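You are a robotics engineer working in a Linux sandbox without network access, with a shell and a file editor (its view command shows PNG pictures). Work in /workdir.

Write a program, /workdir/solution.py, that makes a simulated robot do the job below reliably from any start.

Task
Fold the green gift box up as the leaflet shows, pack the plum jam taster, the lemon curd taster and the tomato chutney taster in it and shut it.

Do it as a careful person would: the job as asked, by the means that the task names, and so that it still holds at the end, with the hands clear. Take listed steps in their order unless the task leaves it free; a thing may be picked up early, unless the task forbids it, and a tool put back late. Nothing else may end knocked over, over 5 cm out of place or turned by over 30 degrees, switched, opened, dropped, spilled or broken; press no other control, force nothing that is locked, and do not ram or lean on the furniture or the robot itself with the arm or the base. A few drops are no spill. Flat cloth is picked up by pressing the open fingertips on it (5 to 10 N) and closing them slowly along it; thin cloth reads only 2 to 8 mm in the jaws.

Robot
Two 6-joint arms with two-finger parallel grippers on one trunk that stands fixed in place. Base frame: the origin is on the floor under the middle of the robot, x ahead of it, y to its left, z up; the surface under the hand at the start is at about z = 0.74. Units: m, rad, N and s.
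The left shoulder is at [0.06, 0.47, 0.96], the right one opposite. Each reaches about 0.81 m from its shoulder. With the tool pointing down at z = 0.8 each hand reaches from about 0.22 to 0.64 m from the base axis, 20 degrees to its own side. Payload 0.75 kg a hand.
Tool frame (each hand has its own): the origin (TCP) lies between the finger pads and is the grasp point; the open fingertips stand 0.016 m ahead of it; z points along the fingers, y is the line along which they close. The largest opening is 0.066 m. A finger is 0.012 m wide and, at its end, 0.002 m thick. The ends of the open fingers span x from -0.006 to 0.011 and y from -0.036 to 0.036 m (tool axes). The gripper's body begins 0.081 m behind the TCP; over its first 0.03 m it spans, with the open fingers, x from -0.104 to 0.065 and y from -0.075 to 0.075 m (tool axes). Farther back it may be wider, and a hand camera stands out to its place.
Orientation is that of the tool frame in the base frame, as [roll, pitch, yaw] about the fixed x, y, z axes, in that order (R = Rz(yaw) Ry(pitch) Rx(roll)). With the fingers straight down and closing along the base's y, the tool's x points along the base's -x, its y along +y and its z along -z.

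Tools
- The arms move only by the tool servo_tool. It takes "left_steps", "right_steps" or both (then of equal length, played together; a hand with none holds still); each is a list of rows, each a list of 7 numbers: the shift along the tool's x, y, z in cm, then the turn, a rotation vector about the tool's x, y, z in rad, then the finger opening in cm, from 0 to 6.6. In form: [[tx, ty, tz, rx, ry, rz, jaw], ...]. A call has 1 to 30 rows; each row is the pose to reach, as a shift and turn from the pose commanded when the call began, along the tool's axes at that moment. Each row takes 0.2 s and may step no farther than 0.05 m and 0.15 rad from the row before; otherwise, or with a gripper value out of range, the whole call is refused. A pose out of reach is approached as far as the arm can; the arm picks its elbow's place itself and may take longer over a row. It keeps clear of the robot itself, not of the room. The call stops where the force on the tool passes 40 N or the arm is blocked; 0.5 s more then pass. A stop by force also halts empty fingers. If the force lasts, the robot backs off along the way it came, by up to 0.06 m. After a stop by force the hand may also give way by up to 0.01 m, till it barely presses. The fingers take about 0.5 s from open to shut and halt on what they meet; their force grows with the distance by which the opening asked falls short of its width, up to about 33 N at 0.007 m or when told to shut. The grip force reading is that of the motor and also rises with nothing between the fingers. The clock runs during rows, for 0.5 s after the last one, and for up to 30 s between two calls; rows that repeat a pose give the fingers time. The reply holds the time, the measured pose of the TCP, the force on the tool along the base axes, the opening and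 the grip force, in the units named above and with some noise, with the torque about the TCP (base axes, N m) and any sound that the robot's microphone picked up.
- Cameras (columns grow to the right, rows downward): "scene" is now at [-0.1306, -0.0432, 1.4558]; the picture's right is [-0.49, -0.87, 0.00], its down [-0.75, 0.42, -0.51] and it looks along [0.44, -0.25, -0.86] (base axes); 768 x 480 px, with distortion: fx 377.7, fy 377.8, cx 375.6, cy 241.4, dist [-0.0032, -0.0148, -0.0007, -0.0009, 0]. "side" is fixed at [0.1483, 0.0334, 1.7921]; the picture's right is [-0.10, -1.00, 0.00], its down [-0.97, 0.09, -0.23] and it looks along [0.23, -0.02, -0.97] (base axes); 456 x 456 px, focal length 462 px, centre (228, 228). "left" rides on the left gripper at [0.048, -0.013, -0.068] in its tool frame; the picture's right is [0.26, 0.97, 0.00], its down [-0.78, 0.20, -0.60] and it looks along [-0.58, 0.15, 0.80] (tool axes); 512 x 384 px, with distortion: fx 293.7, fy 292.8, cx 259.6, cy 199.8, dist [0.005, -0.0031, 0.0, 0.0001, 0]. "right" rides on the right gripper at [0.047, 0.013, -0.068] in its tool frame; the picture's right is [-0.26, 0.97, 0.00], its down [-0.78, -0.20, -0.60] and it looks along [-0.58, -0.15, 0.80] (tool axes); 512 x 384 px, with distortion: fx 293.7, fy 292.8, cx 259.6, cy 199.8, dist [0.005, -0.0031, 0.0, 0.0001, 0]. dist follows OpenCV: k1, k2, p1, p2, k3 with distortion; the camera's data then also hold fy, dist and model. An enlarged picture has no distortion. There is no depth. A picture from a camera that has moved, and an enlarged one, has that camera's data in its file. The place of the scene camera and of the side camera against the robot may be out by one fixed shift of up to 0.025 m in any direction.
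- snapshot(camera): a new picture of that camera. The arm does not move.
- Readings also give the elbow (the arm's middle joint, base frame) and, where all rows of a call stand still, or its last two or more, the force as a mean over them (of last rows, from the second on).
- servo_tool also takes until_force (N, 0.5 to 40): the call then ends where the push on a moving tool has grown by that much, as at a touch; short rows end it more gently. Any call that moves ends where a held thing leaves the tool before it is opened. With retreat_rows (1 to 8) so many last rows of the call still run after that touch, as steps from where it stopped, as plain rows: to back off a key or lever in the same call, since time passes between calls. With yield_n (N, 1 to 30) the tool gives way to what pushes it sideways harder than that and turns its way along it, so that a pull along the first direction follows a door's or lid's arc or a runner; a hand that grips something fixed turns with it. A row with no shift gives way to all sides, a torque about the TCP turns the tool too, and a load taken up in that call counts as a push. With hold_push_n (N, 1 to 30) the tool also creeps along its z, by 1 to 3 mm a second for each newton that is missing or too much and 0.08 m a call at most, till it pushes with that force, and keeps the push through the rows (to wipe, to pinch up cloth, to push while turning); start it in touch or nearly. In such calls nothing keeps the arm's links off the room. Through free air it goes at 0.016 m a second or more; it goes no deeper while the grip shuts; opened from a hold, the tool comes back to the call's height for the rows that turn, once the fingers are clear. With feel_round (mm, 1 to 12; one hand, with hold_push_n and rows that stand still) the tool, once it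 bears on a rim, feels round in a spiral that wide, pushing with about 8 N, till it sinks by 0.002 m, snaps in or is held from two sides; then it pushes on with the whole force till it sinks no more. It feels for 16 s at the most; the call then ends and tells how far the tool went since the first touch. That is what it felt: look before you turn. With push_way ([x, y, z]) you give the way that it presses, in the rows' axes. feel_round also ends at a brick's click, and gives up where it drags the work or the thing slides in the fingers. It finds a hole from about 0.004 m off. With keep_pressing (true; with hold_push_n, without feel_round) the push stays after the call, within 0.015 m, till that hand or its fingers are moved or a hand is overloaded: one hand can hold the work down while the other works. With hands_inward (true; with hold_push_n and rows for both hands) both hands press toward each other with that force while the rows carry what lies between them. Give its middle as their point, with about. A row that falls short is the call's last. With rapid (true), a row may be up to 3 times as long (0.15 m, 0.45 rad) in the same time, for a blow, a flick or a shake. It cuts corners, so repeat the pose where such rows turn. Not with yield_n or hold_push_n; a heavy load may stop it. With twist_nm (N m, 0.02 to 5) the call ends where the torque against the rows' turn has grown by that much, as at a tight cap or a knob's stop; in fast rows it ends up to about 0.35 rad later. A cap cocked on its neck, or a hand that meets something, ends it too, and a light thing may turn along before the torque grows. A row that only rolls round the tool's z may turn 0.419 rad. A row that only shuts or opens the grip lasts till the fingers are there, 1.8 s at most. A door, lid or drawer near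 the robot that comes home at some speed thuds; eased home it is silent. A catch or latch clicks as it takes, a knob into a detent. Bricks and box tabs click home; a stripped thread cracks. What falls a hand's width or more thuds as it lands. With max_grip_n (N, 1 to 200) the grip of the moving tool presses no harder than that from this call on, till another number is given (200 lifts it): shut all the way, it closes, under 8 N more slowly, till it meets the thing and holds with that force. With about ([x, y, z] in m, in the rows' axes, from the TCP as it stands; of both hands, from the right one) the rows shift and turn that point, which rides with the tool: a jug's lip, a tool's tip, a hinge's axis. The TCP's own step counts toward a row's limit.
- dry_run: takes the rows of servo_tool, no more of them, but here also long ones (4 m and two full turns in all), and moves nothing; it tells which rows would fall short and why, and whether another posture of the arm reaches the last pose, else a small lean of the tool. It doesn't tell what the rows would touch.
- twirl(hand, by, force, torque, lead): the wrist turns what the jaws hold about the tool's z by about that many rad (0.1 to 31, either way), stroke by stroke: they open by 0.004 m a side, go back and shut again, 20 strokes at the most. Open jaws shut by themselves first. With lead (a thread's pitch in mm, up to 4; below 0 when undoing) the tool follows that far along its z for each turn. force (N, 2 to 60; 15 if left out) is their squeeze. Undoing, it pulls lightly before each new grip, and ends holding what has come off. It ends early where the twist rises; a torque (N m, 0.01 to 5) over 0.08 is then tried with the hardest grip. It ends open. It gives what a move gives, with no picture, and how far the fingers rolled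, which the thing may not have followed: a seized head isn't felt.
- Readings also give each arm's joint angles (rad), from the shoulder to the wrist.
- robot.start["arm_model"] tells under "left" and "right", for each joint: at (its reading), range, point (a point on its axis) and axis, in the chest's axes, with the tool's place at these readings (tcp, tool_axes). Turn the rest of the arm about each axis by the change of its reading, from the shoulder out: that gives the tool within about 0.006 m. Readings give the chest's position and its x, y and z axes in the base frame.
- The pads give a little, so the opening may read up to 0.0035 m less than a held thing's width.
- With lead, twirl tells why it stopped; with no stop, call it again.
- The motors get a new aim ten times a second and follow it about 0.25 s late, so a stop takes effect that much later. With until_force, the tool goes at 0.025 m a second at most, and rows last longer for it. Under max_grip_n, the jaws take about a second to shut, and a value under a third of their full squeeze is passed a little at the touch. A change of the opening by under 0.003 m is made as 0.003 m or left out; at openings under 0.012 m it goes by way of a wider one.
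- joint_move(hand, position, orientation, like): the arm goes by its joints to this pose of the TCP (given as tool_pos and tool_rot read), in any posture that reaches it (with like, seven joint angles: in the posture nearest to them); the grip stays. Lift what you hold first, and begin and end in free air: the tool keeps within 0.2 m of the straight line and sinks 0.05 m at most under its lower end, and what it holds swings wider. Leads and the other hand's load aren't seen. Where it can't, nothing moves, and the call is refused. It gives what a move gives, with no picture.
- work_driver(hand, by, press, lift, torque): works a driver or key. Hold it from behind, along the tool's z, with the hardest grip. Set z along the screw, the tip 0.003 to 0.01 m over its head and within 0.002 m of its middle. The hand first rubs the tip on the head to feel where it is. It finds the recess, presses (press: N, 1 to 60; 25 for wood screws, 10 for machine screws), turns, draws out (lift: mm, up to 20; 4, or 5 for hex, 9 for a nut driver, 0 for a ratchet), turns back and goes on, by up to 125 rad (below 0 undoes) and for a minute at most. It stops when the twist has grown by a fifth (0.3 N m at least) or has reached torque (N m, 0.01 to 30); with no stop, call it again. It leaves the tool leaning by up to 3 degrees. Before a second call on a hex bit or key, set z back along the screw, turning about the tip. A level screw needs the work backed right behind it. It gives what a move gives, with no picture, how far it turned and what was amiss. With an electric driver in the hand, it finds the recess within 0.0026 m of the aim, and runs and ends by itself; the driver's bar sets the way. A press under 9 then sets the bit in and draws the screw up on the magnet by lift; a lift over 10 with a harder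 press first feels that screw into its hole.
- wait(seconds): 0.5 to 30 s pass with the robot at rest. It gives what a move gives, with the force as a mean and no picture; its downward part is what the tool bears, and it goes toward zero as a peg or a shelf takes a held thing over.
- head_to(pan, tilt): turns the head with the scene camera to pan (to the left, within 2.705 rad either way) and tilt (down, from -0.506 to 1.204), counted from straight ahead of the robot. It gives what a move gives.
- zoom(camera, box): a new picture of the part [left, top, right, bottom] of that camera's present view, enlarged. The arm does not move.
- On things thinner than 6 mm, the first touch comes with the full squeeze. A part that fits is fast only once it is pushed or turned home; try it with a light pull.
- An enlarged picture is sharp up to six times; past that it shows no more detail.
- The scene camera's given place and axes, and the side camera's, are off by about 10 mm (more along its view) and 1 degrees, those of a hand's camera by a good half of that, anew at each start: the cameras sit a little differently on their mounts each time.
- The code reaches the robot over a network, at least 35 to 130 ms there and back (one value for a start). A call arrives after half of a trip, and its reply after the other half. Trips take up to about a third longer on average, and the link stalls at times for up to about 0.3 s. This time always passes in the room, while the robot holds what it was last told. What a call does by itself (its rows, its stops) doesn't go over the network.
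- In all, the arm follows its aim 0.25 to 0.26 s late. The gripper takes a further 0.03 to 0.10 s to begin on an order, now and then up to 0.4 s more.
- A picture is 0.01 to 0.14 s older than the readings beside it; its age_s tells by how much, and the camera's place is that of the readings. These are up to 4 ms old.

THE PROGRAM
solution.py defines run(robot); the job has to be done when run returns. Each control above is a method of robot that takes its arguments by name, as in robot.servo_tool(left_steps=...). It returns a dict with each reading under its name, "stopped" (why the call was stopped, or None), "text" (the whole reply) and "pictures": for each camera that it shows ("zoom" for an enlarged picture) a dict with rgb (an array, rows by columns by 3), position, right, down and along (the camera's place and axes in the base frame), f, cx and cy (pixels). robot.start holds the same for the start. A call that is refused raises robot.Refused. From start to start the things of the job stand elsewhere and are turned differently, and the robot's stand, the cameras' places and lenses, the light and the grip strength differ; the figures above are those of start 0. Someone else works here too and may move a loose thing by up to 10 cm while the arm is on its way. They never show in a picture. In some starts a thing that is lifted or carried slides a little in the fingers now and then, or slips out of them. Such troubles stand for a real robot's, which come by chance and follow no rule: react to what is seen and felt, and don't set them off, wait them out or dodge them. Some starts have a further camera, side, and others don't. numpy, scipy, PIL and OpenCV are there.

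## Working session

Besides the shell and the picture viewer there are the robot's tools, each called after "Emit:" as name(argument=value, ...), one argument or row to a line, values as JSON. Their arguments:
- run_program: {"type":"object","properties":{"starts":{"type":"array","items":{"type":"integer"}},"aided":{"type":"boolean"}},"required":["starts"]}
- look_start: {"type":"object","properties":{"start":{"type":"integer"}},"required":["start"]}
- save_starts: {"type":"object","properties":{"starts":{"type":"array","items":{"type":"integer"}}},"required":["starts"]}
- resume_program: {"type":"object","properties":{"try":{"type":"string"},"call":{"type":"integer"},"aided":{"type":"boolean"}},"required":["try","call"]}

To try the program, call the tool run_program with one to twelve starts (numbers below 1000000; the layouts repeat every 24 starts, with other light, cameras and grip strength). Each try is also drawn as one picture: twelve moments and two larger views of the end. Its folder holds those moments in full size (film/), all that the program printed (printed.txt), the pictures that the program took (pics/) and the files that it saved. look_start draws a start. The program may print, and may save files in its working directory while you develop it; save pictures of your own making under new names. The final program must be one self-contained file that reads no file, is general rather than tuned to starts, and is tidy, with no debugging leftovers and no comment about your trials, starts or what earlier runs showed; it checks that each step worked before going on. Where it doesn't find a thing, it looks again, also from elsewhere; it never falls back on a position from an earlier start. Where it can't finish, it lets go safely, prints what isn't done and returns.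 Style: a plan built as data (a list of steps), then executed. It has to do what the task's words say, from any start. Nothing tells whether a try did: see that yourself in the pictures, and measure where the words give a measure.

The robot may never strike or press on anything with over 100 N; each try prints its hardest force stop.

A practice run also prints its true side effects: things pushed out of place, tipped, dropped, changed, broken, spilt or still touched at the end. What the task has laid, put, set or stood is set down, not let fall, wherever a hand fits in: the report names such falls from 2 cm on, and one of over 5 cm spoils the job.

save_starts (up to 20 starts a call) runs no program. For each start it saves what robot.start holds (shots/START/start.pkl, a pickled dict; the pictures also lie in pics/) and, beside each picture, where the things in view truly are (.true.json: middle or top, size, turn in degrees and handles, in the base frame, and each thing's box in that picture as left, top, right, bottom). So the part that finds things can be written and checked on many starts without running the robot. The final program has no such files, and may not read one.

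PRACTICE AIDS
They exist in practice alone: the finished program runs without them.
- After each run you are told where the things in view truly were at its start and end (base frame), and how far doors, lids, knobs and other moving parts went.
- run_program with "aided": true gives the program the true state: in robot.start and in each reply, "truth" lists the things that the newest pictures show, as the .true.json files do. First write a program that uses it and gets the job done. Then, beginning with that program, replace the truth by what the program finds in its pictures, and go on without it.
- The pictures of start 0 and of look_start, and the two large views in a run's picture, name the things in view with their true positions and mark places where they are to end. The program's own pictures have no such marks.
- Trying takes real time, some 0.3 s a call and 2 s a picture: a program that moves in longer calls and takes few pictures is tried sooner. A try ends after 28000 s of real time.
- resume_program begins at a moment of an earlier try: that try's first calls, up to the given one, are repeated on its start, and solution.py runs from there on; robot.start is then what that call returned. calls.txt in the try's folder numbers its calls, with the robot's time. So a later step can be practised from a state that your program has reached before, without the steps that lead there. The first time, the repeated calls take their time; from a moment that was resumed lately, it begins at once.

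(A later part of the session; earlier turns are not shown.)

View /tmp/m.png

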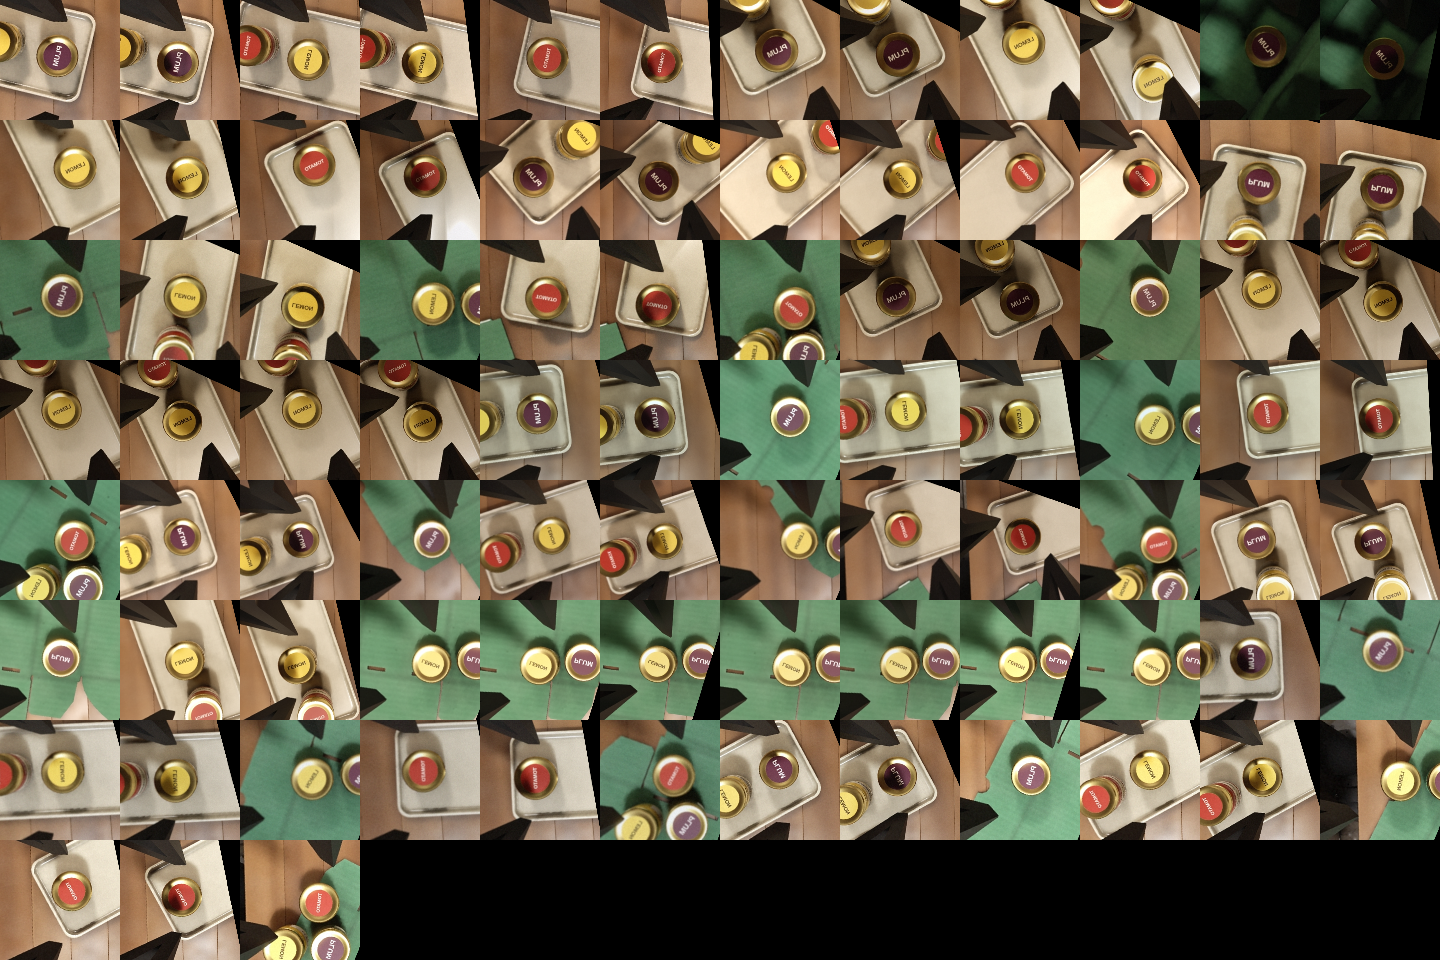

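```bash
cd /workdir && ls && wc -l src/* && cat dev/b.sh && cat src/p1_base.py
```

```text
dev
old
pics
runs
shots
solution.py
src
start0
  263 src/p1_base.py
  111 src/p2_vision.py
  156 src/p3_box.py
  269 src/p4_rig.py
  225 src/p5_find.py
  158 src/p6_moves.py
  410 src/p7_job.py
  319 src/p8_steps.py
  126 src/p9_plan.py
 2037 total
#!/bin/bash
# b.sh 'args of start'  -> dev build ; b.sh final -> clean build
cd /workdir
if [ "$1" = final ]; then cat src/p[1-9]*.py > solution.py
else cat src/p[1-9]*.py dev/dbg2.py > solution.py; [ -n "$2" ] && cat dev/$2 >> solution.py; printf '\ndef run(robot):\n    start(robot,%s)\n' "$1" >> solution.py; fi
python3 -c "import solution" && wc -l solution.py
import itertools
import re

import cv2
import numpy as np
from scipy.ndimage import map_coordinates
from scipy.sparse.csgraph import shortest_path
from scipy.spatial import cKDTree
from scipy.spatial.transform import Rotation

inv = np.linalg.inv
norm = np.linalg.norm
HANDS = ("left", "right")
TABLE = 740.0
MOUNT = (177.0, 833.0)  # x and z of the top front edge of the plate that bears the arms
LEAFLET = (560.0, 1080.0)  # x and z of the top front edge of the space that is left to the leaflet


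class Failed(Exception):
    """A step could not be done."""


# ---------------------------------------------------------------- geometry (mm)

def sind(a):
    return np.sin(np.radians(a))


def cosd(a):
    return np.cos(np.radians(a))


def unit(v):
    v = np.asarray(v, float)
    return v / norm(v)


def spin(vector):
    """Rotation matrix of a rotation vector."""
    return cv2.Rodrigues(np.asarray(vector, float))[0]


def rotvec(R):
    return Rotation.from_matrix(R).as_rotvec()


def pose(R=np.eye(3), p=(0, 0, 0)):
    T = np.eye(4)
    T[:3, :3], T[:3, 3] = R, p
    return T


def twist(x):
    return pose(spin(x[3:]), x[:3])


def flat_pose(x, y, yaw):
    """Pose on the table; yaw in degrees."""
    return pose(spin([0, 0, np.radians(yaw)]), (x, y, TABLE))


def yaw_of(T):
    return np.degrees(np.arctan2(T[1, 0], T[0, 0]))


def hinged(point, axis, degrees):
    """The motion that turns about a line."""
    R = spin(np.asarray(axis, float) * np.radians(degrees))
    return pose(R, point - R @ point)


def carry(T, points):
    return np.asarray(points, float) @ T[:3, :3].T + T[:3, 3]


def blend(A, B, t):
    return pose(A[:3, :3] @ spin(t * rotvec(A[:3, :3].T @ B[:3, :3])), (1 - t) * A[:3, 3] + t * B[:3, 3])


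def apart(A, B):
    return norm(A[:3, 3] - B[:3, 3]), norm(rotvec(A[:3, :3].T @ B[:3, :3]))


def solve_robust(residual, start, prior, scale, rounds=3):
    """Gauss-Newton with Cauchy weights; prior is the spread of each unknown about zero."""
    x = np.array(start, float)
    for _ in range(rounds):
        r = residual(x)
        J = np.array([(residual(x + e * prior * 1e-3) - r) / 1e-3 for e in np.eye(len(x))]).T
        w = 1 / (1 + (r / scale) ** 2) / scale ** 2
        H = J.T @ (J * w[:, None]) + np.eye(len(x))
        x -= prior * np.linalg.solve(H, J.T @ (w * r) + x / prior)
    return x, prior * np.sqrt(np.diag(inv(H)))


# ---------------------------------------------------------------- the arms

TIP = np.array([3.3, 0.0, 16.0])
JOINTS = [0, 1, 3, 4, 5, 6]
PARKED = np.array([-0.1, -0.35, 1.9, 0.0, 1.55, -0.1])
STIFFNESS = np.array([50.0, 265.0, 227.0, 20.0, 45.0, 10.0])


def hand_balls(T, jaw):
    """Centres and radii of balls that cover a hand."""
    half = jaw / 2
    balls = np.array([(x, side * y, z, r) for side in (1, -1) for x, y, z, r in (
        (3, half + 2, 10, 7), (0, half + 8, -18, 15), (0, half + 16, -55, 26), (0, 60, -78, 18))] + [
        (0, 0, -100, 42), (-83, 0, -98, 30), (52, 0, -80, 26), (0, 0, -160, 45)])
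    return carry(T, balls[:, :3]), balls[:, 3]


def from_mount(points):
    """Distance of points from the plate that bears the arms."""
    ahead, above = points[..., 0] - MOUNT[0], points[..., 2] - MOUNT[1]
    return np.where((ahead > 0) & (above > 0), np.hypot(ahead, above), np.maximum(ahead, above))


class Arm:
    """Kinematics of one arm, with its calibration and a model of its soft, sticky joints."""

    def __init__(self, name, start):
        model = start["arm_model"][name]
        chest = np.array(start["chest position"])
        self.name = name
        self.zero = np.array(model["at"])[JOINTS]
        self.limits = np.array(model["range"])[JOINTS]
        self.points = 1000 * (np.array(model["point"])[JOINTS] + chest)
        self.axes = np.array([unit(a) for a in np.array(model["axis"])[JOINTS]])
        self.home = pose(spin(rotvec(np.array(model["tool_axes"]).T)), 1000 * (model["tcp"] + chest))
        self.offset = np.zeros(6)
        self.droop = np.zeros(6)
        self.stand = self.mount = np.eye(4)
        self.learnt = np.zeros((2, 6))
        self.read(start)
        self.jaw, self.commanded = self.width, self.read_pose
        self.resume()

    def chain(self, q):
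        T, axes, points = np.eye(4), [], []
        for axis, point, angle in zip(self.axes, self.points, q - self.zero):
            axes.append(T[:3, :3] @ axis)
            points.append(T[:3, :3] @ point + T[:3, 3])
            R = spin(axis * angle)
            T = T @ pose(R, point - R @ point)
        return T @ self.home, np.array(axes), np.array(points)

    def weight(self, q):
        """Torque of the arm's own weight on each joint (N m)."""
        T, axes, p = self.chain(q)
        centres = np.array([p[0], 0.3 * p[1] + 0.7 * p[2], (p[2] + p[3]) / 2, (p[3] + p[4]) / 2,
                            (p[4] + p[5]) / 2, carry(T, (-14, 0, -100))])
        force = 9.81e-3 * np.array([0, 0.79, 0.32, 0.41, 0.115, 0.7])
        lever = np.cumsum((centres * force[:, None])[::-1], 0)[::-1] - p * np.cumsum(force[::-1])[::-1, None]
        return lever[:, 0] * axes[:, 1] - lever[:, 1] * axes[:, 0]

    def balls(self, q):
        """Centres and radii of balls that cover the hand and the forearm."""
        T, _, points = self.chain(q + self.offset)
        centres, radii = hand_balls(T, self.width)
        return np.vstack([centres, np.linspace(points[4], points[2], 6)]), np.r_[radii, np.full(6, 40)]

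    def inverse(self, T, q):
        """Joint angles near q that give the nominal pose T, or None."""
        q = np.array(q, float)
        for _ in range(60):
            F, axes, points = self.chain(q)
            error = np.r_[(T[:3, 3] - F[:3, 3]) / 300, rotvec(T[:3, :3] @ F[:3, :3].T)]
            if np.abs(error).max() < 2e-5:
                return q
            J = np.vstack([np.cross(axes, F[:3, 3] - points).T / 300, axes.T])
            step = np.linalg.solve(J.T @ J + 1e-5 * np.eye(6), J.T @ error)
            q += step * min(1, 0.3 / np.abs(step).max())
        return None

    def bend(self, q):
        return self.offset + self.droop * self.weight(q)

    def true_pose(self, q):
        return self.stand @ self.chain(q + self.bend(q))[0]

    def reach(self, T, near):
        """Joint readings at which the tool truly is at T, or None."""
        q = self.inverse(inv(self.stand) @ T, near + self.offset)
        if q is None:
            return None
        q = q - self.bend(q - self.offset)
        inside = np.all(q > self.limits[:, 0] + 0.02) and np.all(q < self.limits[:, 1] - 0.02)
        return q if inside else None

    def postures(self, T):
        """Both sets of joint angles, wrist flipped or not, that give the pose T."""
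        wrist = carry(T, (0, 0, -200)) - self.points[0]
        for roll, turn in itertools.product((0.0, -1.2, 1.2), (0.0, -2.0, 2.0)):
            seed = np.array([self.zero[0], 0.4, 1.0, roll, 1.0, turn])
            now = self.chain(seed)[2][4] - self.points[0]
            seed[0] += np.arctan2(wrist[1], wrist[0]) - np.arctan2(now[1], now[0])
            q = self.inverse(T, seed)
            if q is not None and 0 < q[2] < np.pi:
                flipped = q * (1, 1, 1, 1, -1, 1) + (0, 0, 0, np.pi, 0, np.pi)
                return [(angles + np.pi) % (2 * np.pi) - np.pi for angles in (q, flipped)]
        return []

    def posture(self, path):
        """Joint readings at the path's first pose from which all of it is easiest, or None."""
        best = (-np.inf, None)
        for q in self.postures(path[0]):
            track = [self.reach(path[0], q)]
            for A, B in zip(path, path[1:]):
                for t in np.linspace(0, 1, 2 + int(apart(A, B)[1] / 0.08))[1:]:
                    track.append(None if track[-1] is None else self.reach(blend(A, B, t), track[-1]))
            if track[-1] is not None:
                room = min((track - self.limits[:, 0]).min(), (self.limits[:, 1] - track).min(), 0.3)
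                score = room - 0.01 * np.abs(track[0] - self.q).sum()
                best = max(best, (score, track[0]), key=lambda option: option[0])
        return best[1]

    def read(self, reply):
        key = self.name + "_"
        self.read_pose = pose(Rotation.from_euler("xyz", reply[key + "tool_rot"]).as_matrix(),
                              1000 * np.array(reply[key + "tool_pos"]))
        self.q = np.array(reply[key + "joint angles"])[JOINTS]
        F, axes, points = self.chain(self.q)
        J = np.vstack([np.cross(axes, F[:3, 3] - points).T / 0.3, axes.T / 1e-3, np.eye(6) / 5e-4])
        error = np.r_[(self.read_pose[:3, 3] - F[:3, 3]) / 0.3,
                      rotvec(self.read_pose[:3, :3] @ F[:3, :3].T) / 1e-3, np.zeros(6)]
        self.q = self.q + np.linalg.lstsq(J, error, rcond=None)[0]
        self.pose = self.true_pose(self.q)
        self.width = 1000 * reply[key + "width"]
        self.force = np.array(reply.get(key + "mean force", reply[key + "force"]))

    def resume(self):
        """Take the present place as the one that is wanted."""
        self.want, self.goal = self.q.copy(), self.pose
        self.slip, self.push = np.zeros(6), np.zeros(3)

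    def lead(self, q, slip, push):
        """How far the joints' aims must lie beyond q to get there and to press with push (N)."""
        T, axes, points = self.chain(q)
        pressing = np.cross(axes, carry(T, TIP) - points) @ push / 1000
        weight = self.weight(q)
        sag = -np.array([0, 2.7, 3.1, 8, 8, 0]) * 1e-3 * weight
        load = np.abs(weight - pressing)
        friction = 1e-3 * (np.array([4.5, 1.0, 1.0, 3.0, 2.0, 4.5]) + np.array([1.5, 1.6, 2.3, 3, 3, 0]) * load)
        learnt = self.learnt[0] * (1 - slip) / 2 + self.learnt[1] * (1 + slip) / 2
        return sag + friction * slip + learnt + pressing / STIFFNESS

    def unloaded(self):
        """The aim with which the arm stays where it is and presses on nothing."""
        return self.chain(self.q + self.lead(self.q, 0, np.zeros(3)))[0]

    def stiffness(self):
        """Force on the fingertips for each mm that they give way."""
        T, axes, points = self.chain(self.q)
        levers = np.cross(axes, carry(T, TIP) - points)
        return 1000 * inv(levers.T @ (levers / STIFFNESS[:, None]))

    def learn(self, before):
        """Refine the friction model from a move through free air."""
        moved = (np.abs(self.slip) > 0.95) & ((self.q - before) * self.slip > -1e-3)
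        for j in np.flatnonzero(moved):
            side = int(self.slip[j] > 0)
            self.learnt[side, j] = np.clip(self.learnt[side, j] + 0.7 * (self.want[j] - self.q[j]), -0.012, 0.012)
```

```bash
cd /workdir && cat src/p2_vision.py src/p3_box.py
```

```text
# ---------------------------------------------------------------- pictures

class View:
    """A picture with its camera; given is the camera's pose as the robot tells it."""

    def __init__(self, picture):
        self.rgb, self.hand = picture["rgb"], None
        axes = np.c_[picture["right"], picture["down"], picture["along"]]
        self.given = pose(spin(rotvec(axes)), 1000 * np.array(picture["position"]))
        self.pose = self.given
        self.focal = np.array([picture["f"], picture.get("fy", picture["f"])])
        self.centre = np.array([picture["cx"], picture["cy"]])
        self.dist = picture.get("dist")
        self.smooth = smooth = cv2.GaussianBlur(self.rgb.astype(np.float32), (0, 0), 0.8)
        self.green = (smooth[..., 1] - smooth[..., 0]) / (smooth.sum(-1) + 40)
        self.bright = smooth.max(-1)

    def pixels(self, points):
        """Where points, given in the camera's axes, show."""
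        xy = points[..., :2] / np.maximum(points[..., 2:], 1.0)
        if self.dist is not None:
            k1, k2, p1, p2, _ = self.dist
            x, y = xy[..., 0], xy[..., 1]
            r2 = np.minimum(x * x + y * y, 2)
            gain = 1 + k1 * r2 + k2 * r2 * r2
            xy = np.stack([x * gain + 2 * p1 * x * y + p2 * (r2 + 2 * x * x),
                           y * gain + p1 * (r2 + 2 * y * y) + 2 * p2 * x * y], -1)
        return self.centre + self.focal * xy

    def project(self, points):
        return self.pixels(carry(inv(self.pose), points))

    def on_level(self, pixels, z):
        """The points at height z that show at these pixels."""
        xy = (np.asarray(pixels, float) - self.centre) / self.focal
        for _ in range(3):
            xy = xy + (pixels - self.pixels(np.insert(xy, 2, 1, -1))) / self.focal
        rays = np.insert(xy, 2, 1, -1) @ self.pose[:3, :3].T
        return self.pose[:3, 3] + rays * (z - self.pose[2, 3]) / rays[..., 2:]

    def normals(self, points, along, outward):
        """Pixels of edge points (camera axes) and the edges' outward normals in the picture."""
        at = self.pixels(points)
        tangent = self.pixels(points + 0.1 * along) - at
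        normal = np.c_[tangent[:, 1], -tangent[:, 0]] / (norm(tangent, axis=1)[:, None] + 1e-9)
        side = np.sum(normal * (self.pixels(points + 0.1 * outward) - at), 1)
        return at, normal * np.where(side < 0, -1, 1)[:, None]


def find_edges(channel, at, normal, reach, rate):
    """Search along each normal for the step that rate() likes best; gives its pixel and its score."""
    steps = np.arange(-reach - 3, reach + 3.1, 0.5)
    line = at[:, None] + steps[None, :, None] * normal[:, None]
    profile = map_coordinates(channel, [line[..., 1], line[..., 0]], order=1, cval=np.nan)
    inside, outside = profile[:, :-12], profile[:, 12:]
    score = np.nan_to_num(rate(inside, outside, profile[:, 8:-4] - profile[:, 4:-8]))
    score = score * np.exp(-0.5 * (steps[6:-6] / reach) ** 2)
    rows, best = np.arange(len(at)), score.argmax(1)
    window = profile[rows[:, None], best[:, None] + np.arange(13)]
    share = (window - window[:, -1:]) / (window[:, :1] - window[:, -1:] + 1e-9)
    shift = np.nan_to_num(steps[best] - 0.25 + 0.5 * np.clip(share, 0, 1).sum(1))
    return at + shift[:, None] * normal, score[rows, best]


def card_to_wood(inside, outside, step):
    return -step / 0.02 * ((inside > 0.03) & (outside < -0.045))


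def finger_to_light(inside, outside, step):
    return step / (inside + outside + 10) / 0.08 * ((inside < 60) & (outside > 1.5 * inside + 15))


def finger_edges(width):
    """Points on the fingertips' outline as a hand's camera sees it, with directions along and outward."""
    points, along, outward = [], [], []
    for side in (1, -1):
        outer = np.array([8.15, side * (width / 2 + 2.15), 16])
        inner = np.array([8.15, side * width / 2, 16])
        back = np.array([-1.6, side * width / 2, 16])
        for a, b, out, n in ((outer, outer + 34 * np.array([0.21, side * 0.42, -1]), (1, 0, 0.3), 14),
                             (inner, back, (0, -side, 0.3), 8),
                             (back, back + 34 * np.array([-0.35, side * 0.09, -1]), (-1, -side, 0), 14)):
            for t in np.linspace(0.12, 0.88, n):
                points.append(a + t * (b - a))
                along.append(unit(b - a))
                outward.append(out)
    return np.array(points), np.array(along), np.array(outward, float)


def fit_mount(views):
    """The true pose of a hand's camera in its tool frame, from the outline of its own fingers."""
    nominal = inv(inv(views[0].read_pose) @ views[0].given)
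    models = [finger_edges(view.width) for view in views]
    prior, x = np.array([3.5, 3.5, 7, 0.007, 0.007, 0.007]), np.zeros(6)
    for reach in (45, 30, 20, 10, 6, 4, 3):
        M, seen = twist(x) @ nominal, []
        for view, (points, along, outward) in zip(views, models):
            at, normal = view.normals(carry(M, points), along @ M[:3, :3].T, outward @ M[:3, :3].T)
            found, score = find_edges(view.bright, at, normal, reach, finger_to_light)
            seen.append((view, points[score > 1], found[score > 1], normal[score > 1]))

        def residual(x):
            M = twist(x) @ nominal
            return np.concatenate([np.sum((v.pixels(carry(M, p)) - f) * n, 1) for v, p, f, n in seen])

        x, _ = solve_robust(residual, x, prior, max(0.7, reach / 4), 2)
    if np.sum(np.abs(residual(x)) < 0.7) < 30 * len(views):
        raise Failed("the fingers do not show clearly in the hand's camera")
    return inv(twist(x) @ nominal)


# ---------------------------------------------------------------- the box

CARD = 3.0
JAR_WIDTH, JAR_HEIGHT = 43.0, 38.0
LEFT, RIGHT = 1, -1


class Panel:
    """A piece of the blank, in the flat blank's frame: u toward the lid, v to the left, z up."""

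    def __init__(self, parent, point, axis, outline):
        self.parent, self.axis = parent, np.array(axis, float)
        self.point = np.array([*point, CARD / 2])
        outline = np.array(outline, float)
        after = np.roll(outline, -1, 0)
        area = np.sum(outline[:, 0] * after[:, 1] - outline[:, 1] * after[:, 0])
        self.outline = outline if area > 0 else outline[::-1]


def both_sides(half):
    return half + [(u, -v) for u, v in half[::-1]]


def make_panels():
    panels = {
        "floor": Panel(None, (0, 0), (0, 0, 0), both_sides([(-56.5, 93.2), (56.5, 93.2)])),
        "front": Panel("floor", (-56.5, 0), (0, 1, 0), both_sides(
            [(-110.7, 2.5), (-113.5, 7.2), (-120.5, 10), (-120.5, 90), (-56.5, 90)])),
        "back": Panel("floor", (56.5, 0), (0, -1, 0), both_sides([(56.5, 90), (121.6, 90)])),
        "lid": Panel("back", (121.6, 0), (0, -1, 0), both_sides([(121.6, 82.2), (230.7, 82.2)])),
        "flap": Panel("lid", (230.7, 0), (0, -1, 0), both_sides(
            [(230.7, 77), (267.7, 77), (276, 75.3), (283.3, 70.6), (288, 63.4), (289.7, 55)])),
    }
    for side, name in ((LEFT, "left "), (RIGHT, "right ")):
        def add(key, parent, v, outline):
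            panels[name + key] = Panel(parent, (0, side * v), (side, 0, 0), [(a, side * b) for a, b in outline])

        add("front ear", "front", 90, [(-118.5, 90), (-116.5, 117), (-102, 141.5), (-63.5, 141.5), (-60, 138), (-60, 90)])
        add("back ear", "back", 90, [(119.5, 90), (117.5, 117), (103, 141.5), (63.5, 141.5), (60, 138), (60, 90)])
        add("outer", "floor", 93.2, [(-57.5, 93.2), (-57.5, 158.3), (57.5, 158.3), (57.5, 93.2)])
        add("top", name + "outer", 158.3, [(-53.5, 158.3), (-53.5, 165.1), (53.5, 165.1), (53.5, 158.3)])
        add("inner", name + "top", 165.1, [(-53.5, 165.1), (-51.3, 226.7), (51.3, 226.7), (53.5, 165.1)])
        add("wing", "lid", 82.2, [(124, 82.2), (125, 90), (129, 100), (136, 110), (146, 120), (159, 130),
                                  (170, 137.5), (204.5, 137.5), (224.5, 82.2)])
    return panels


PANELS = make_panels()


def frame(name, angles):
    """Where a panel has gone from its place in the flat blank, with the creases at these angles."""
    panel = PANELS[name]
    if panel.parent is None:
        return np.eye(4)
    return frame(panel.parent, angles) @ hinged(panel.point, panel.axis, angles.get(name, 0.0))


def within(outline, points):
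    """Which points lie in a polygon."""
    a, b = outline, np.roll(outline, -1, 0)
    u, v = points[:, :1], points[:, 1:2]
    crossed = ((a[:, 1] > v) != (b[:, 1] > v)) & (
        u < a[:, 0] + (v - a[:, 1]) * (b[:, 0] - a[:, 0]) / (b[:, 1] - a[:, 1] + 1e-12))
    return crossed.sum(1) % 2 == 1


def rim_points(panel, step=4.0):
    """Points round a panel with the rim's direction and outward normal."""
    points, along = [], []
    for a, b in zip(panel.outline, np.roll(panel.outline, -1, 0)):
        count = int(round(norm(b - a) / step))
        for t in (np.arange(count) + 0.5) / max(count, 1):
            points.append([*(a + t * (b - a)), CARD])
            along.append([*unit(b - a), 0])
    along = np.array(along)
    return np.array(points), along, np.cross(along, (0, 0, 1))


def blank_rim():
    """The part of the flat blank's rim that has bare table beside it."""
    points, along, outward = (np.vstack(part) for part in zip(*map(rim_points, PANELS.values())))
    covered = np.any([within(panel.outline, points + d * outward) for panel in PANELS.values() for d in (1, 4, 8)], 0)
    tabs = (np.abs(points[:, 1]) > 226) & (np.abs(np.abs(points[:, 0]) - 29) < 14)
    keep = ~covered & ~tabs
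    return points[keep], along[keep], outward[keep]


BLANK_RIM = blank_rim()


def face_points(panel, step):
    """A grid of points in a panel's middle plane."""
    low, high = panel.outline.min(0), panel.outline.max(0)
    axes = [np.linspace(a + 1, b - 1, 2 + int((b - a) / step)) for a, b in zip(low, high)]
    grid = np.stack(np.meshgrid(*axes, CARD / 2), -1).reshape(-1, 3)
    return grid[within(panel.outline, grid)]


def fit_blank(view, T, reaches=(40, 30, 20, 12, 8, 5, 3, 3)):
    """Refine T, the flat blank's pose in the camera's axes; also gives the rim points that were found."""
    points, along, outward = BLANK_RIM
    depth = norm(T[:3, 3])
    x, prior = np.zeros(6), np.array([15, 15, 15, 0.04, 0.04, 0.04])
    for reach in reaches:
        M = twist(x) @ T
        in_camera = carry(M, points)
        at, normal = view.normals(in_camera, along @ M[:3, :3].T, outward @ M[:3, :3].T)
        found, score = find_edges(view.green, at, normal, reach, card_to_wood)
        good = (score > 1) & (in_camera[:, 2] > 0.1 * depth)
        seen = points[good], found[good], normal[good]

        def residual(x):
            return np.sum((view.pixels(carry(twist(x) @ T, seen[0])) - seen[1]) * seen[2], 1)

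        x, _ = solve_robust(residual, x, prior, max(0.7, reach / 3))
    close = np.abs(residual(x)) < 1.2
    return twist(x) @ T, tuple(part[close] for part in seen)


def calibrate(arms, views, blanks):
    """Fit the errors of the arms' joints, of their stand and of the scene camera, and the blank's places,
    to pictures of the flat blank."""
    spread = np.r_[[0.02] * 3, [0.03] * 3, 1e-6, 0.001, 0.002, 0.008, 0.008, 0.01]
    prior = np.r_[spread, spread, [15] * 3, [0.02] * 3, 2, 0.007, 0.007, np.tile([50, 50, 0.1], len(blanks))]
    middle = flat_pose(340, 100, 0)

    def unpack(x):
        stand = middle @ twist([0, 0, *x[30:33], 0]) @ inv(middle)
        places = [B @ twist([u, v, 0, 0, 0, turn]) for B, (u, v, turn) in zip(blanks, x[33:].reshape(-1, 3))]
        return dict(zip(HANDS, x[:24].reshape(2, 2, 6))), twist(x[24:30]), stand, places

    def residual(x):
        errors, scene_error, stand, places = unpack(x)
        parts = []
        for place, view in ((place, view) for place, own in zip(places, views) for view in own):
            if view.hand:
                arm, (offset, droop) = arms[view.hand], errors[view.hand]
                camera = stand @ arm.chain(view.q + offset + droop * view.load)[0] @ arm.mount
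            else:
                camera = view.given @ scene_error
            points, found, normal = view.rim
            parts.append(np.sum((view.pixels(carry(inv(camera) @ place, points)) - found) * normal, 1) / 6)
        return np.concatenate(parts)

    x = np.zeros(len(prior))
    for scale in (10, 3, 1, 0.5):
        x, _ = solve_robust(residual, x, prior, scale)
    if 6 * np.median(np.abs(residual(x))) > 1.2:
        raise Failed("the pictures of the blank disagree")
    errors, scene_error, stand, places = unpack(x)
    for hand, (offset, droop) in errors.items():
        arms[hand].offset, arms[hand].droop, arms[hand].stand = offset, droop, stand
    return scene_error, places[-1]
```

```bash
cd /workdir && cat src/p4_rig.py
```

```text
# ---------------------------------------------------------------- moving and looking

def hand_pose(tip, pointing, closing, finger=0.0):
    """Tool pose with the fingertips' middle at tip; with finger, the point that far along closing is at tip."""
    z = unit(pointing)
    y = unit(closing - z * np.dot(closing, z))
    R = np.c_[np.cross(y, z), y, z]
    return pose(R, tip - R @ (TIP + (0, finger, 0)))


def tip_of(T, finger=0.0):
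    return carry(T, TIP + (0, finger, 0))


class Rig:
    """The robot with calibrated arms; poses are true poses in the base frame."""

    def __init__(self, robot):
        self.robot = robot
        self.arms = {name: Arm(name, robot.start) for name in HANDS}
        self.scene = View(robot.start["pictures"]["scene"])
        self.scene_error = np.eye(4)
        self.reply = robot.start
        self.obstacle = np.zeros((1, 3))
        self.clicks = 0

    def note(self, reply):
        self.reply = reply
        self.listen(reply)
        for arm in self.arms.values():
            arm.read(reply)
        return reply

    def listen(self, reply):
        self.clicks += "".join(re.findall(r"heard:.*", reply["text"])).count("click")
        return reply

    def look(self, hand):
        arm = self.arms[hand]
        view = View(self.robot.snapshot(camera=hand)["pictures"][hand])
        view.hand, view.q, view.load = hand, arm.q, arm.weight(arm.q)
        view.width, view.read_pose = arm.width, arm.read_pose
        view.pose = arm.pose @ arm.mount
        return view

    def look_around(self):
        self.scene = View(self.robot.snapshot(camera="scene")["pictures"]["scene"])
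        self.scene.pose = self.scene.given @ self.scene_error
        return self.scene

    def look_at(self, points, margin=12):
        """An enlarged picture of the scene camera that holds these points, with a margin in its pixels."""
        height, width = self.scene.rgb.shape[:2]
        pixels = self.scene.project(points)
        low, high = pixels.min(0) - margin, pixels.max(0) + margin
        half = max((high - low)[0] / width, (high - low)[1] / height, 1 / 6) * np.array([width, height]) / 2
        half = np.minimum(half, (width / 2, height / 2))
        middle = np.clip((low + high) / 2, half, (width, height) - half)
        box = [float(c) for c in (*(middle - half), *(middle + half))]
        view = View(self.listen(self.robot.zoom(camera="scene", box=box))["pictures"]["zoom"])
        view.pose = view.given @ self.scene_error
        return view

    def turn_head(self, point):
        offset = np.asarray(point) - (-120, 0, 1460)
        self.note(self.robot.head_to(pan=float(np.arctan2(offset[1], offset[0])),
                                     tilt=float(min(1.2, np.arctan2(-offset[2], norm(offset[:2]))))))
        return self.look_around()

    def balls(self):
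        """Centres and radii of balls that cover both arms."""
        return [np.concatenate(part) for part in zip(*(arm.balls(arm.q) for arm in self.arms.values()))]

    def command(self, hand, T, like):
        """Set the arm's aim to the nominal pose T by its joints, whatever its aim was before."""
        self.note(self.robot.joint_move(
            hand=hand, position=list(T[:3, 3] / 1000), like=list(np.insert(like, 2, 0.0)),
            orientation=list(Rotation.from_matrix(T[:3, :3]).as_euler("xyz"))))
        self.arms[hand].commanded = self.arms[hand].unloaded() if self.reply["stopped"] else T

    def restore(self, hand, T):
        """Give an arm an aim close by: by its joints, which is exact even after a stop, or else by rows."""
        try:
            self.command(hand, T, self.arms[hand].q)
        except self.robot.Refused:
            self.send({hand: [(T, self.arms[hand].jaw)]})

    def swing(self, hand, q):
        """Go to these joint angles by the joints."""
        self.command(hand, self.arms[hand].chain(q)[0], q)
        self.arms[hand].resume()

    def relax(self, hand):
        """Stay in place without pressing on anything."""
        self.restore(hand, self.arms[hand].unloaded())
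        self.arms[hand].resume()

    def swing_costs(self, hand, stops):
        """For each pair of joint poses, the way's length plus a charge for coming near anything."""
        arm, other = self.arms[hand], self.arms[HANDS[hand == "left"]]
        things, (others, sizes) = cKDTree(self.obstacle), other.balls(other.q)
        costs = np.zeros((len(stops), len(stops)))
        for (i, a), (j, b) in itertools.combinations(enumerate(stops), 2):
            length = np.abs((b - a) * (1, 1, 1, 0.5, 0.5, 0.3)).max()
            way = [arm.balls(q) for q in np.linspace(a, b, 4 + int(length / 0.06))]
            centres, radii = np.array([balls[0] for balls in way]), way[0][1]
            x, z = centres[..., 0], centres[..., 2]
            room = np.min([things.query(centres)[0], z - TABLE - 40,
                           from_mount(centres), np.maximum(LEAFLET[0] - x, z - LEAFLET[1]),
                           (norm(centres[:, :, None] - others, axis=-1) - sizes).min(-1)], 0)
            near = np.maximum(0, 45 - (room - radii).min(1)) / 20
            costs[i, j] = costs[j, i] = 0.4 + length + 0.3 * np.sum(near[1:-1] ** 3)
        return costs

    def go_round(self, hand, goal):
        """Go to these joint angles by the way that keeps clear of the box, the room and the other arm."""
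        arm = self.arms[hand]
        if np.abs(arm.q - goal).max() < 0.03:
            return
        stops = [arm.q, goal]
        for q in (arm.q, goal):
            stops += [q + (0, -0.5, 0, 0, 0, 0), q + (0, -0.5, 0.5, 0, 0, 0),
                      np.r_[q[0], PARKED[1:3], q[3:]], np.r_[PARKED[:3], q[3:]]]
        stops = np.clip(stops, arm.limits[:, 0] + 0.02, arm.limits[:, 1] - 0.02)
        costs, here = self.swing_costs(hand, stops), 0
        while here != 1:
            step = shortest_path(costs, indices=1, return_predecessors=True)[1][here]
            if step < 0:
                raise Failed(f"the {hand} arm finds no free way")
            try:
                self.swing(hand, stops[step])
                here = step
            except self.robot.Refused:
                costs[here, step] = costs[step, here] = 0

    def park(self, hand):
        self.go_round(hand, PARKED)

    def travel(self, hand, path):
        """Go through free air to the first of these poses, in the posture that suits them all."""
        q = self.arms[hand].posture(path)
        if q is None:
            raise Failed(f"the {hand} hand can't reach {np.round(tip_of(path[-1]))}")
        self.go_round(hand, q)
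        self.arms[hand].learnt[:] = 0

    def rows_to(self, hand, last, target, count):
        """Rows of (pose, joint angles, opening, push) from the last one to an Aim; None if a joint would jump."""
        T0, q, jaw, push = last
        rows = []
        for t in np.arange(1, count + 1) / count:
            T = blend(T0, target.pose, t)
            before, q = q, self.arms[hand].reach(T, q)
            if q is None or np.abs(q - before).max() > 0.3:
                return None
            rows.append((T, q, jaw if target.jaw is None else jaw + t * (target.jaw - jaw), push + t * (target.push - push)))
        return rows

    def plan_rows(self, paths, pace):
        """Cut the hands' paths into rows, more of them where a wrist has to turn fast."""
        rows = {hand: [(arm.goal, arm.want, arm.jaw, arm.push)] for hand, arm in self.arms.items() if hand in paths}
        for aims in zip(*paths.values()):
            gaps = [(*apart(rows[hand][-1][0], aim.pose), norm(aim.push - rows[hand][-1][3])) for hand, aim in zip(paths, aims)]
            count = int(np.ceil(max(max(d / pace, a / min(0.1, pace / 100), f / 4, 0.01) for d, a, f in gaps) - 1e-6))
            for finer in (1, 2, 4, 8):
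                more = [self.rows_to(hand, rows[hand][-1], aim, finer * count) for hand, aim in zip(paths, aims)]
                if all(more):
                    break
            else:
                raise Failed(f"a hand can't get to {np.round(tip_of(aims[more.index(None)].pose))}")
            for hand, new in zip(paths, more):
                rows[hand] += new
        return {hand: own[1:] for hand, own in rows.items()}

    def short_rows(self, orders):
        """The hands' rows of (commanded pose, opening), with more rows wherever a step would be too long."""
        last = [self.arms[hand].commanded for hand in orders]
        finer = {hand: [] for hand in orders}
        for rows in zip(*orders.values()):
            gaps = [apart(before, T) for before, (T, _) in zip(last, rows)]
            count = 1 + int(max(max(d / 48, a / 0.135) for d, a in gaps))
            for hand, before, (T, jaw) in zip(orders, last, rows):
                finer[hand] += [(blend(before, T, (i + 1) / count), jaw) for i in range(count)]
            last = [T for T, _ in rows]
        return finer

    def send(self, orders, holding=False):
        """Give the hands their rows; card that slides out of the jaws doesn't end them."""
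        while any(orders.values()):
            orders, steps = self.short_rows(orders), {}
            for hand, rows in orders.items():
                shifts = [(inv(self.arms[hand].commanded) @ T, jaw) for T, jaw in rows[:30]]
                steps[hand + "_steps"] = [[*(T[:3, 3] / 10), *rotvec(T[:3, :3]), jaw / 10] for T, jaw in shifts]
            stopped = self.note(self.robot.servo_tool(**steps))["stopped"]
            if not stopped:
                for hand, rows in orders.items():
                    self.arms[hand].commanded = rows[:30][-1][0]
                    del rows[:30]
                continue
            slid = re.search(r"row (\d+).*held thing left", stopped)
            idle = {hand: arm.commanded for hand, arm in self.arms.items() if hand not in orders}
            for arm in self.arms.values():
                arm.commanded = arm.unloaded()
            for hand, T in idle.items():
                self.restore(hand, T)
            if holding or not slid:
                for hand in orders:
                    self.relax(hand)
                raise Failed(f"a move was {stopped}")
            for hand, rows in orders.items():
                del rows[:int(slid[1]) - 1]
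                self.restore(hand, rows[0][0])

    def move(self, paths, pace=30.0, free=False, ease=0.001, holding=False):
        """Play the hands' paths (lists of Aim) together; pace is in mm a row."""
        orders, before = {hand: [] for hand in paths}, {hand: self.arms[hand].q for hand in paths}
        for hand, rows in self.plan_rows(paths, pace).items():
            arm = self.arms[hand]
            for arm.goal, q, arm.jaw, arm.push in rows:
                arm.slip = np.clip(arm.slip + (q - arm.want) / ease, -1, 1)
                arm.want = q
                orders[hand].append((arm.chain(q + arm.lead(q, arm.slip, arm.push))[0], arm.jaw))
        self.send(orders, holding)
        for hand in paths if free else ():
            self.arms[hand].learn(before[hand])

    def limit_grip(self, hand, force):
        """From now on the hand squeezes no harder than this (N)."""
        still = [[0, 0, 0, 0, 0, 0, self.arms[hand].jaw / 10]]
        self.note(self.robot.servo_tool(max_grip_n=force, **{hand + "_steps": still}))

    def miss(self, hand):
        arm = self.arms[hand]
        return tip_of(arm.pose) - tip_of(arm.goal)

    def settle(self, hands, tolerance=1.0, tries=3):
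        """Correct free hands till they are where they were sent."""
        for _ in range(tries):
            off = [hand for hand in hands if norm(self.miss(hand)) > tolerance]
            if not off:
                return
            for hand in off:
                arm = self.arms[hand]
                error = arm.want - arm.q
                arm.slip = np.where(np.abs(error) > 0.001, np.sign(error), 0.8 * arm.slip)
            self.move({hand: [Aim(self.arms[hand].goal)] for hand in off}, free=True)

    def follow(self, paths, pace, limit, ways=1, tolerance=2.0):
        """Play paths against a load: where a hand trails, it adds up to limit (N) till it has caught up."""
        loads = {hand: np.zeros(3) for hand in paths}
        for aims in zip(*paths.values()):
            for _ in range(4):
                self.move({hand: [Aim(aim.pose, aim.jaw, aim.push + loads[hand])]
                           for hand, aim in zip(paths, aims)}, pace)
                misses = {hand: ways * self.miss(hand) for hand in paths}
                for hand, miss in misses.items():
                    load = loads[hand] - 0.8 * ways * (self.arms[hand].stiffness() @ miss)
                    loads[hand] = load * min(1, limit / norm(load))
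                if max(map(norm, misses.values())) < tolerance:
                    break


class Aim:
    """A pose to reach, with the opening (mm) and the force to press with (N, base axes)."""

    def __init__(self, pose, jaw=None, push=(0, 0, 0)):
        self.pose, self.jaw, self.push = pose, jaw, np.array(push, float)
```

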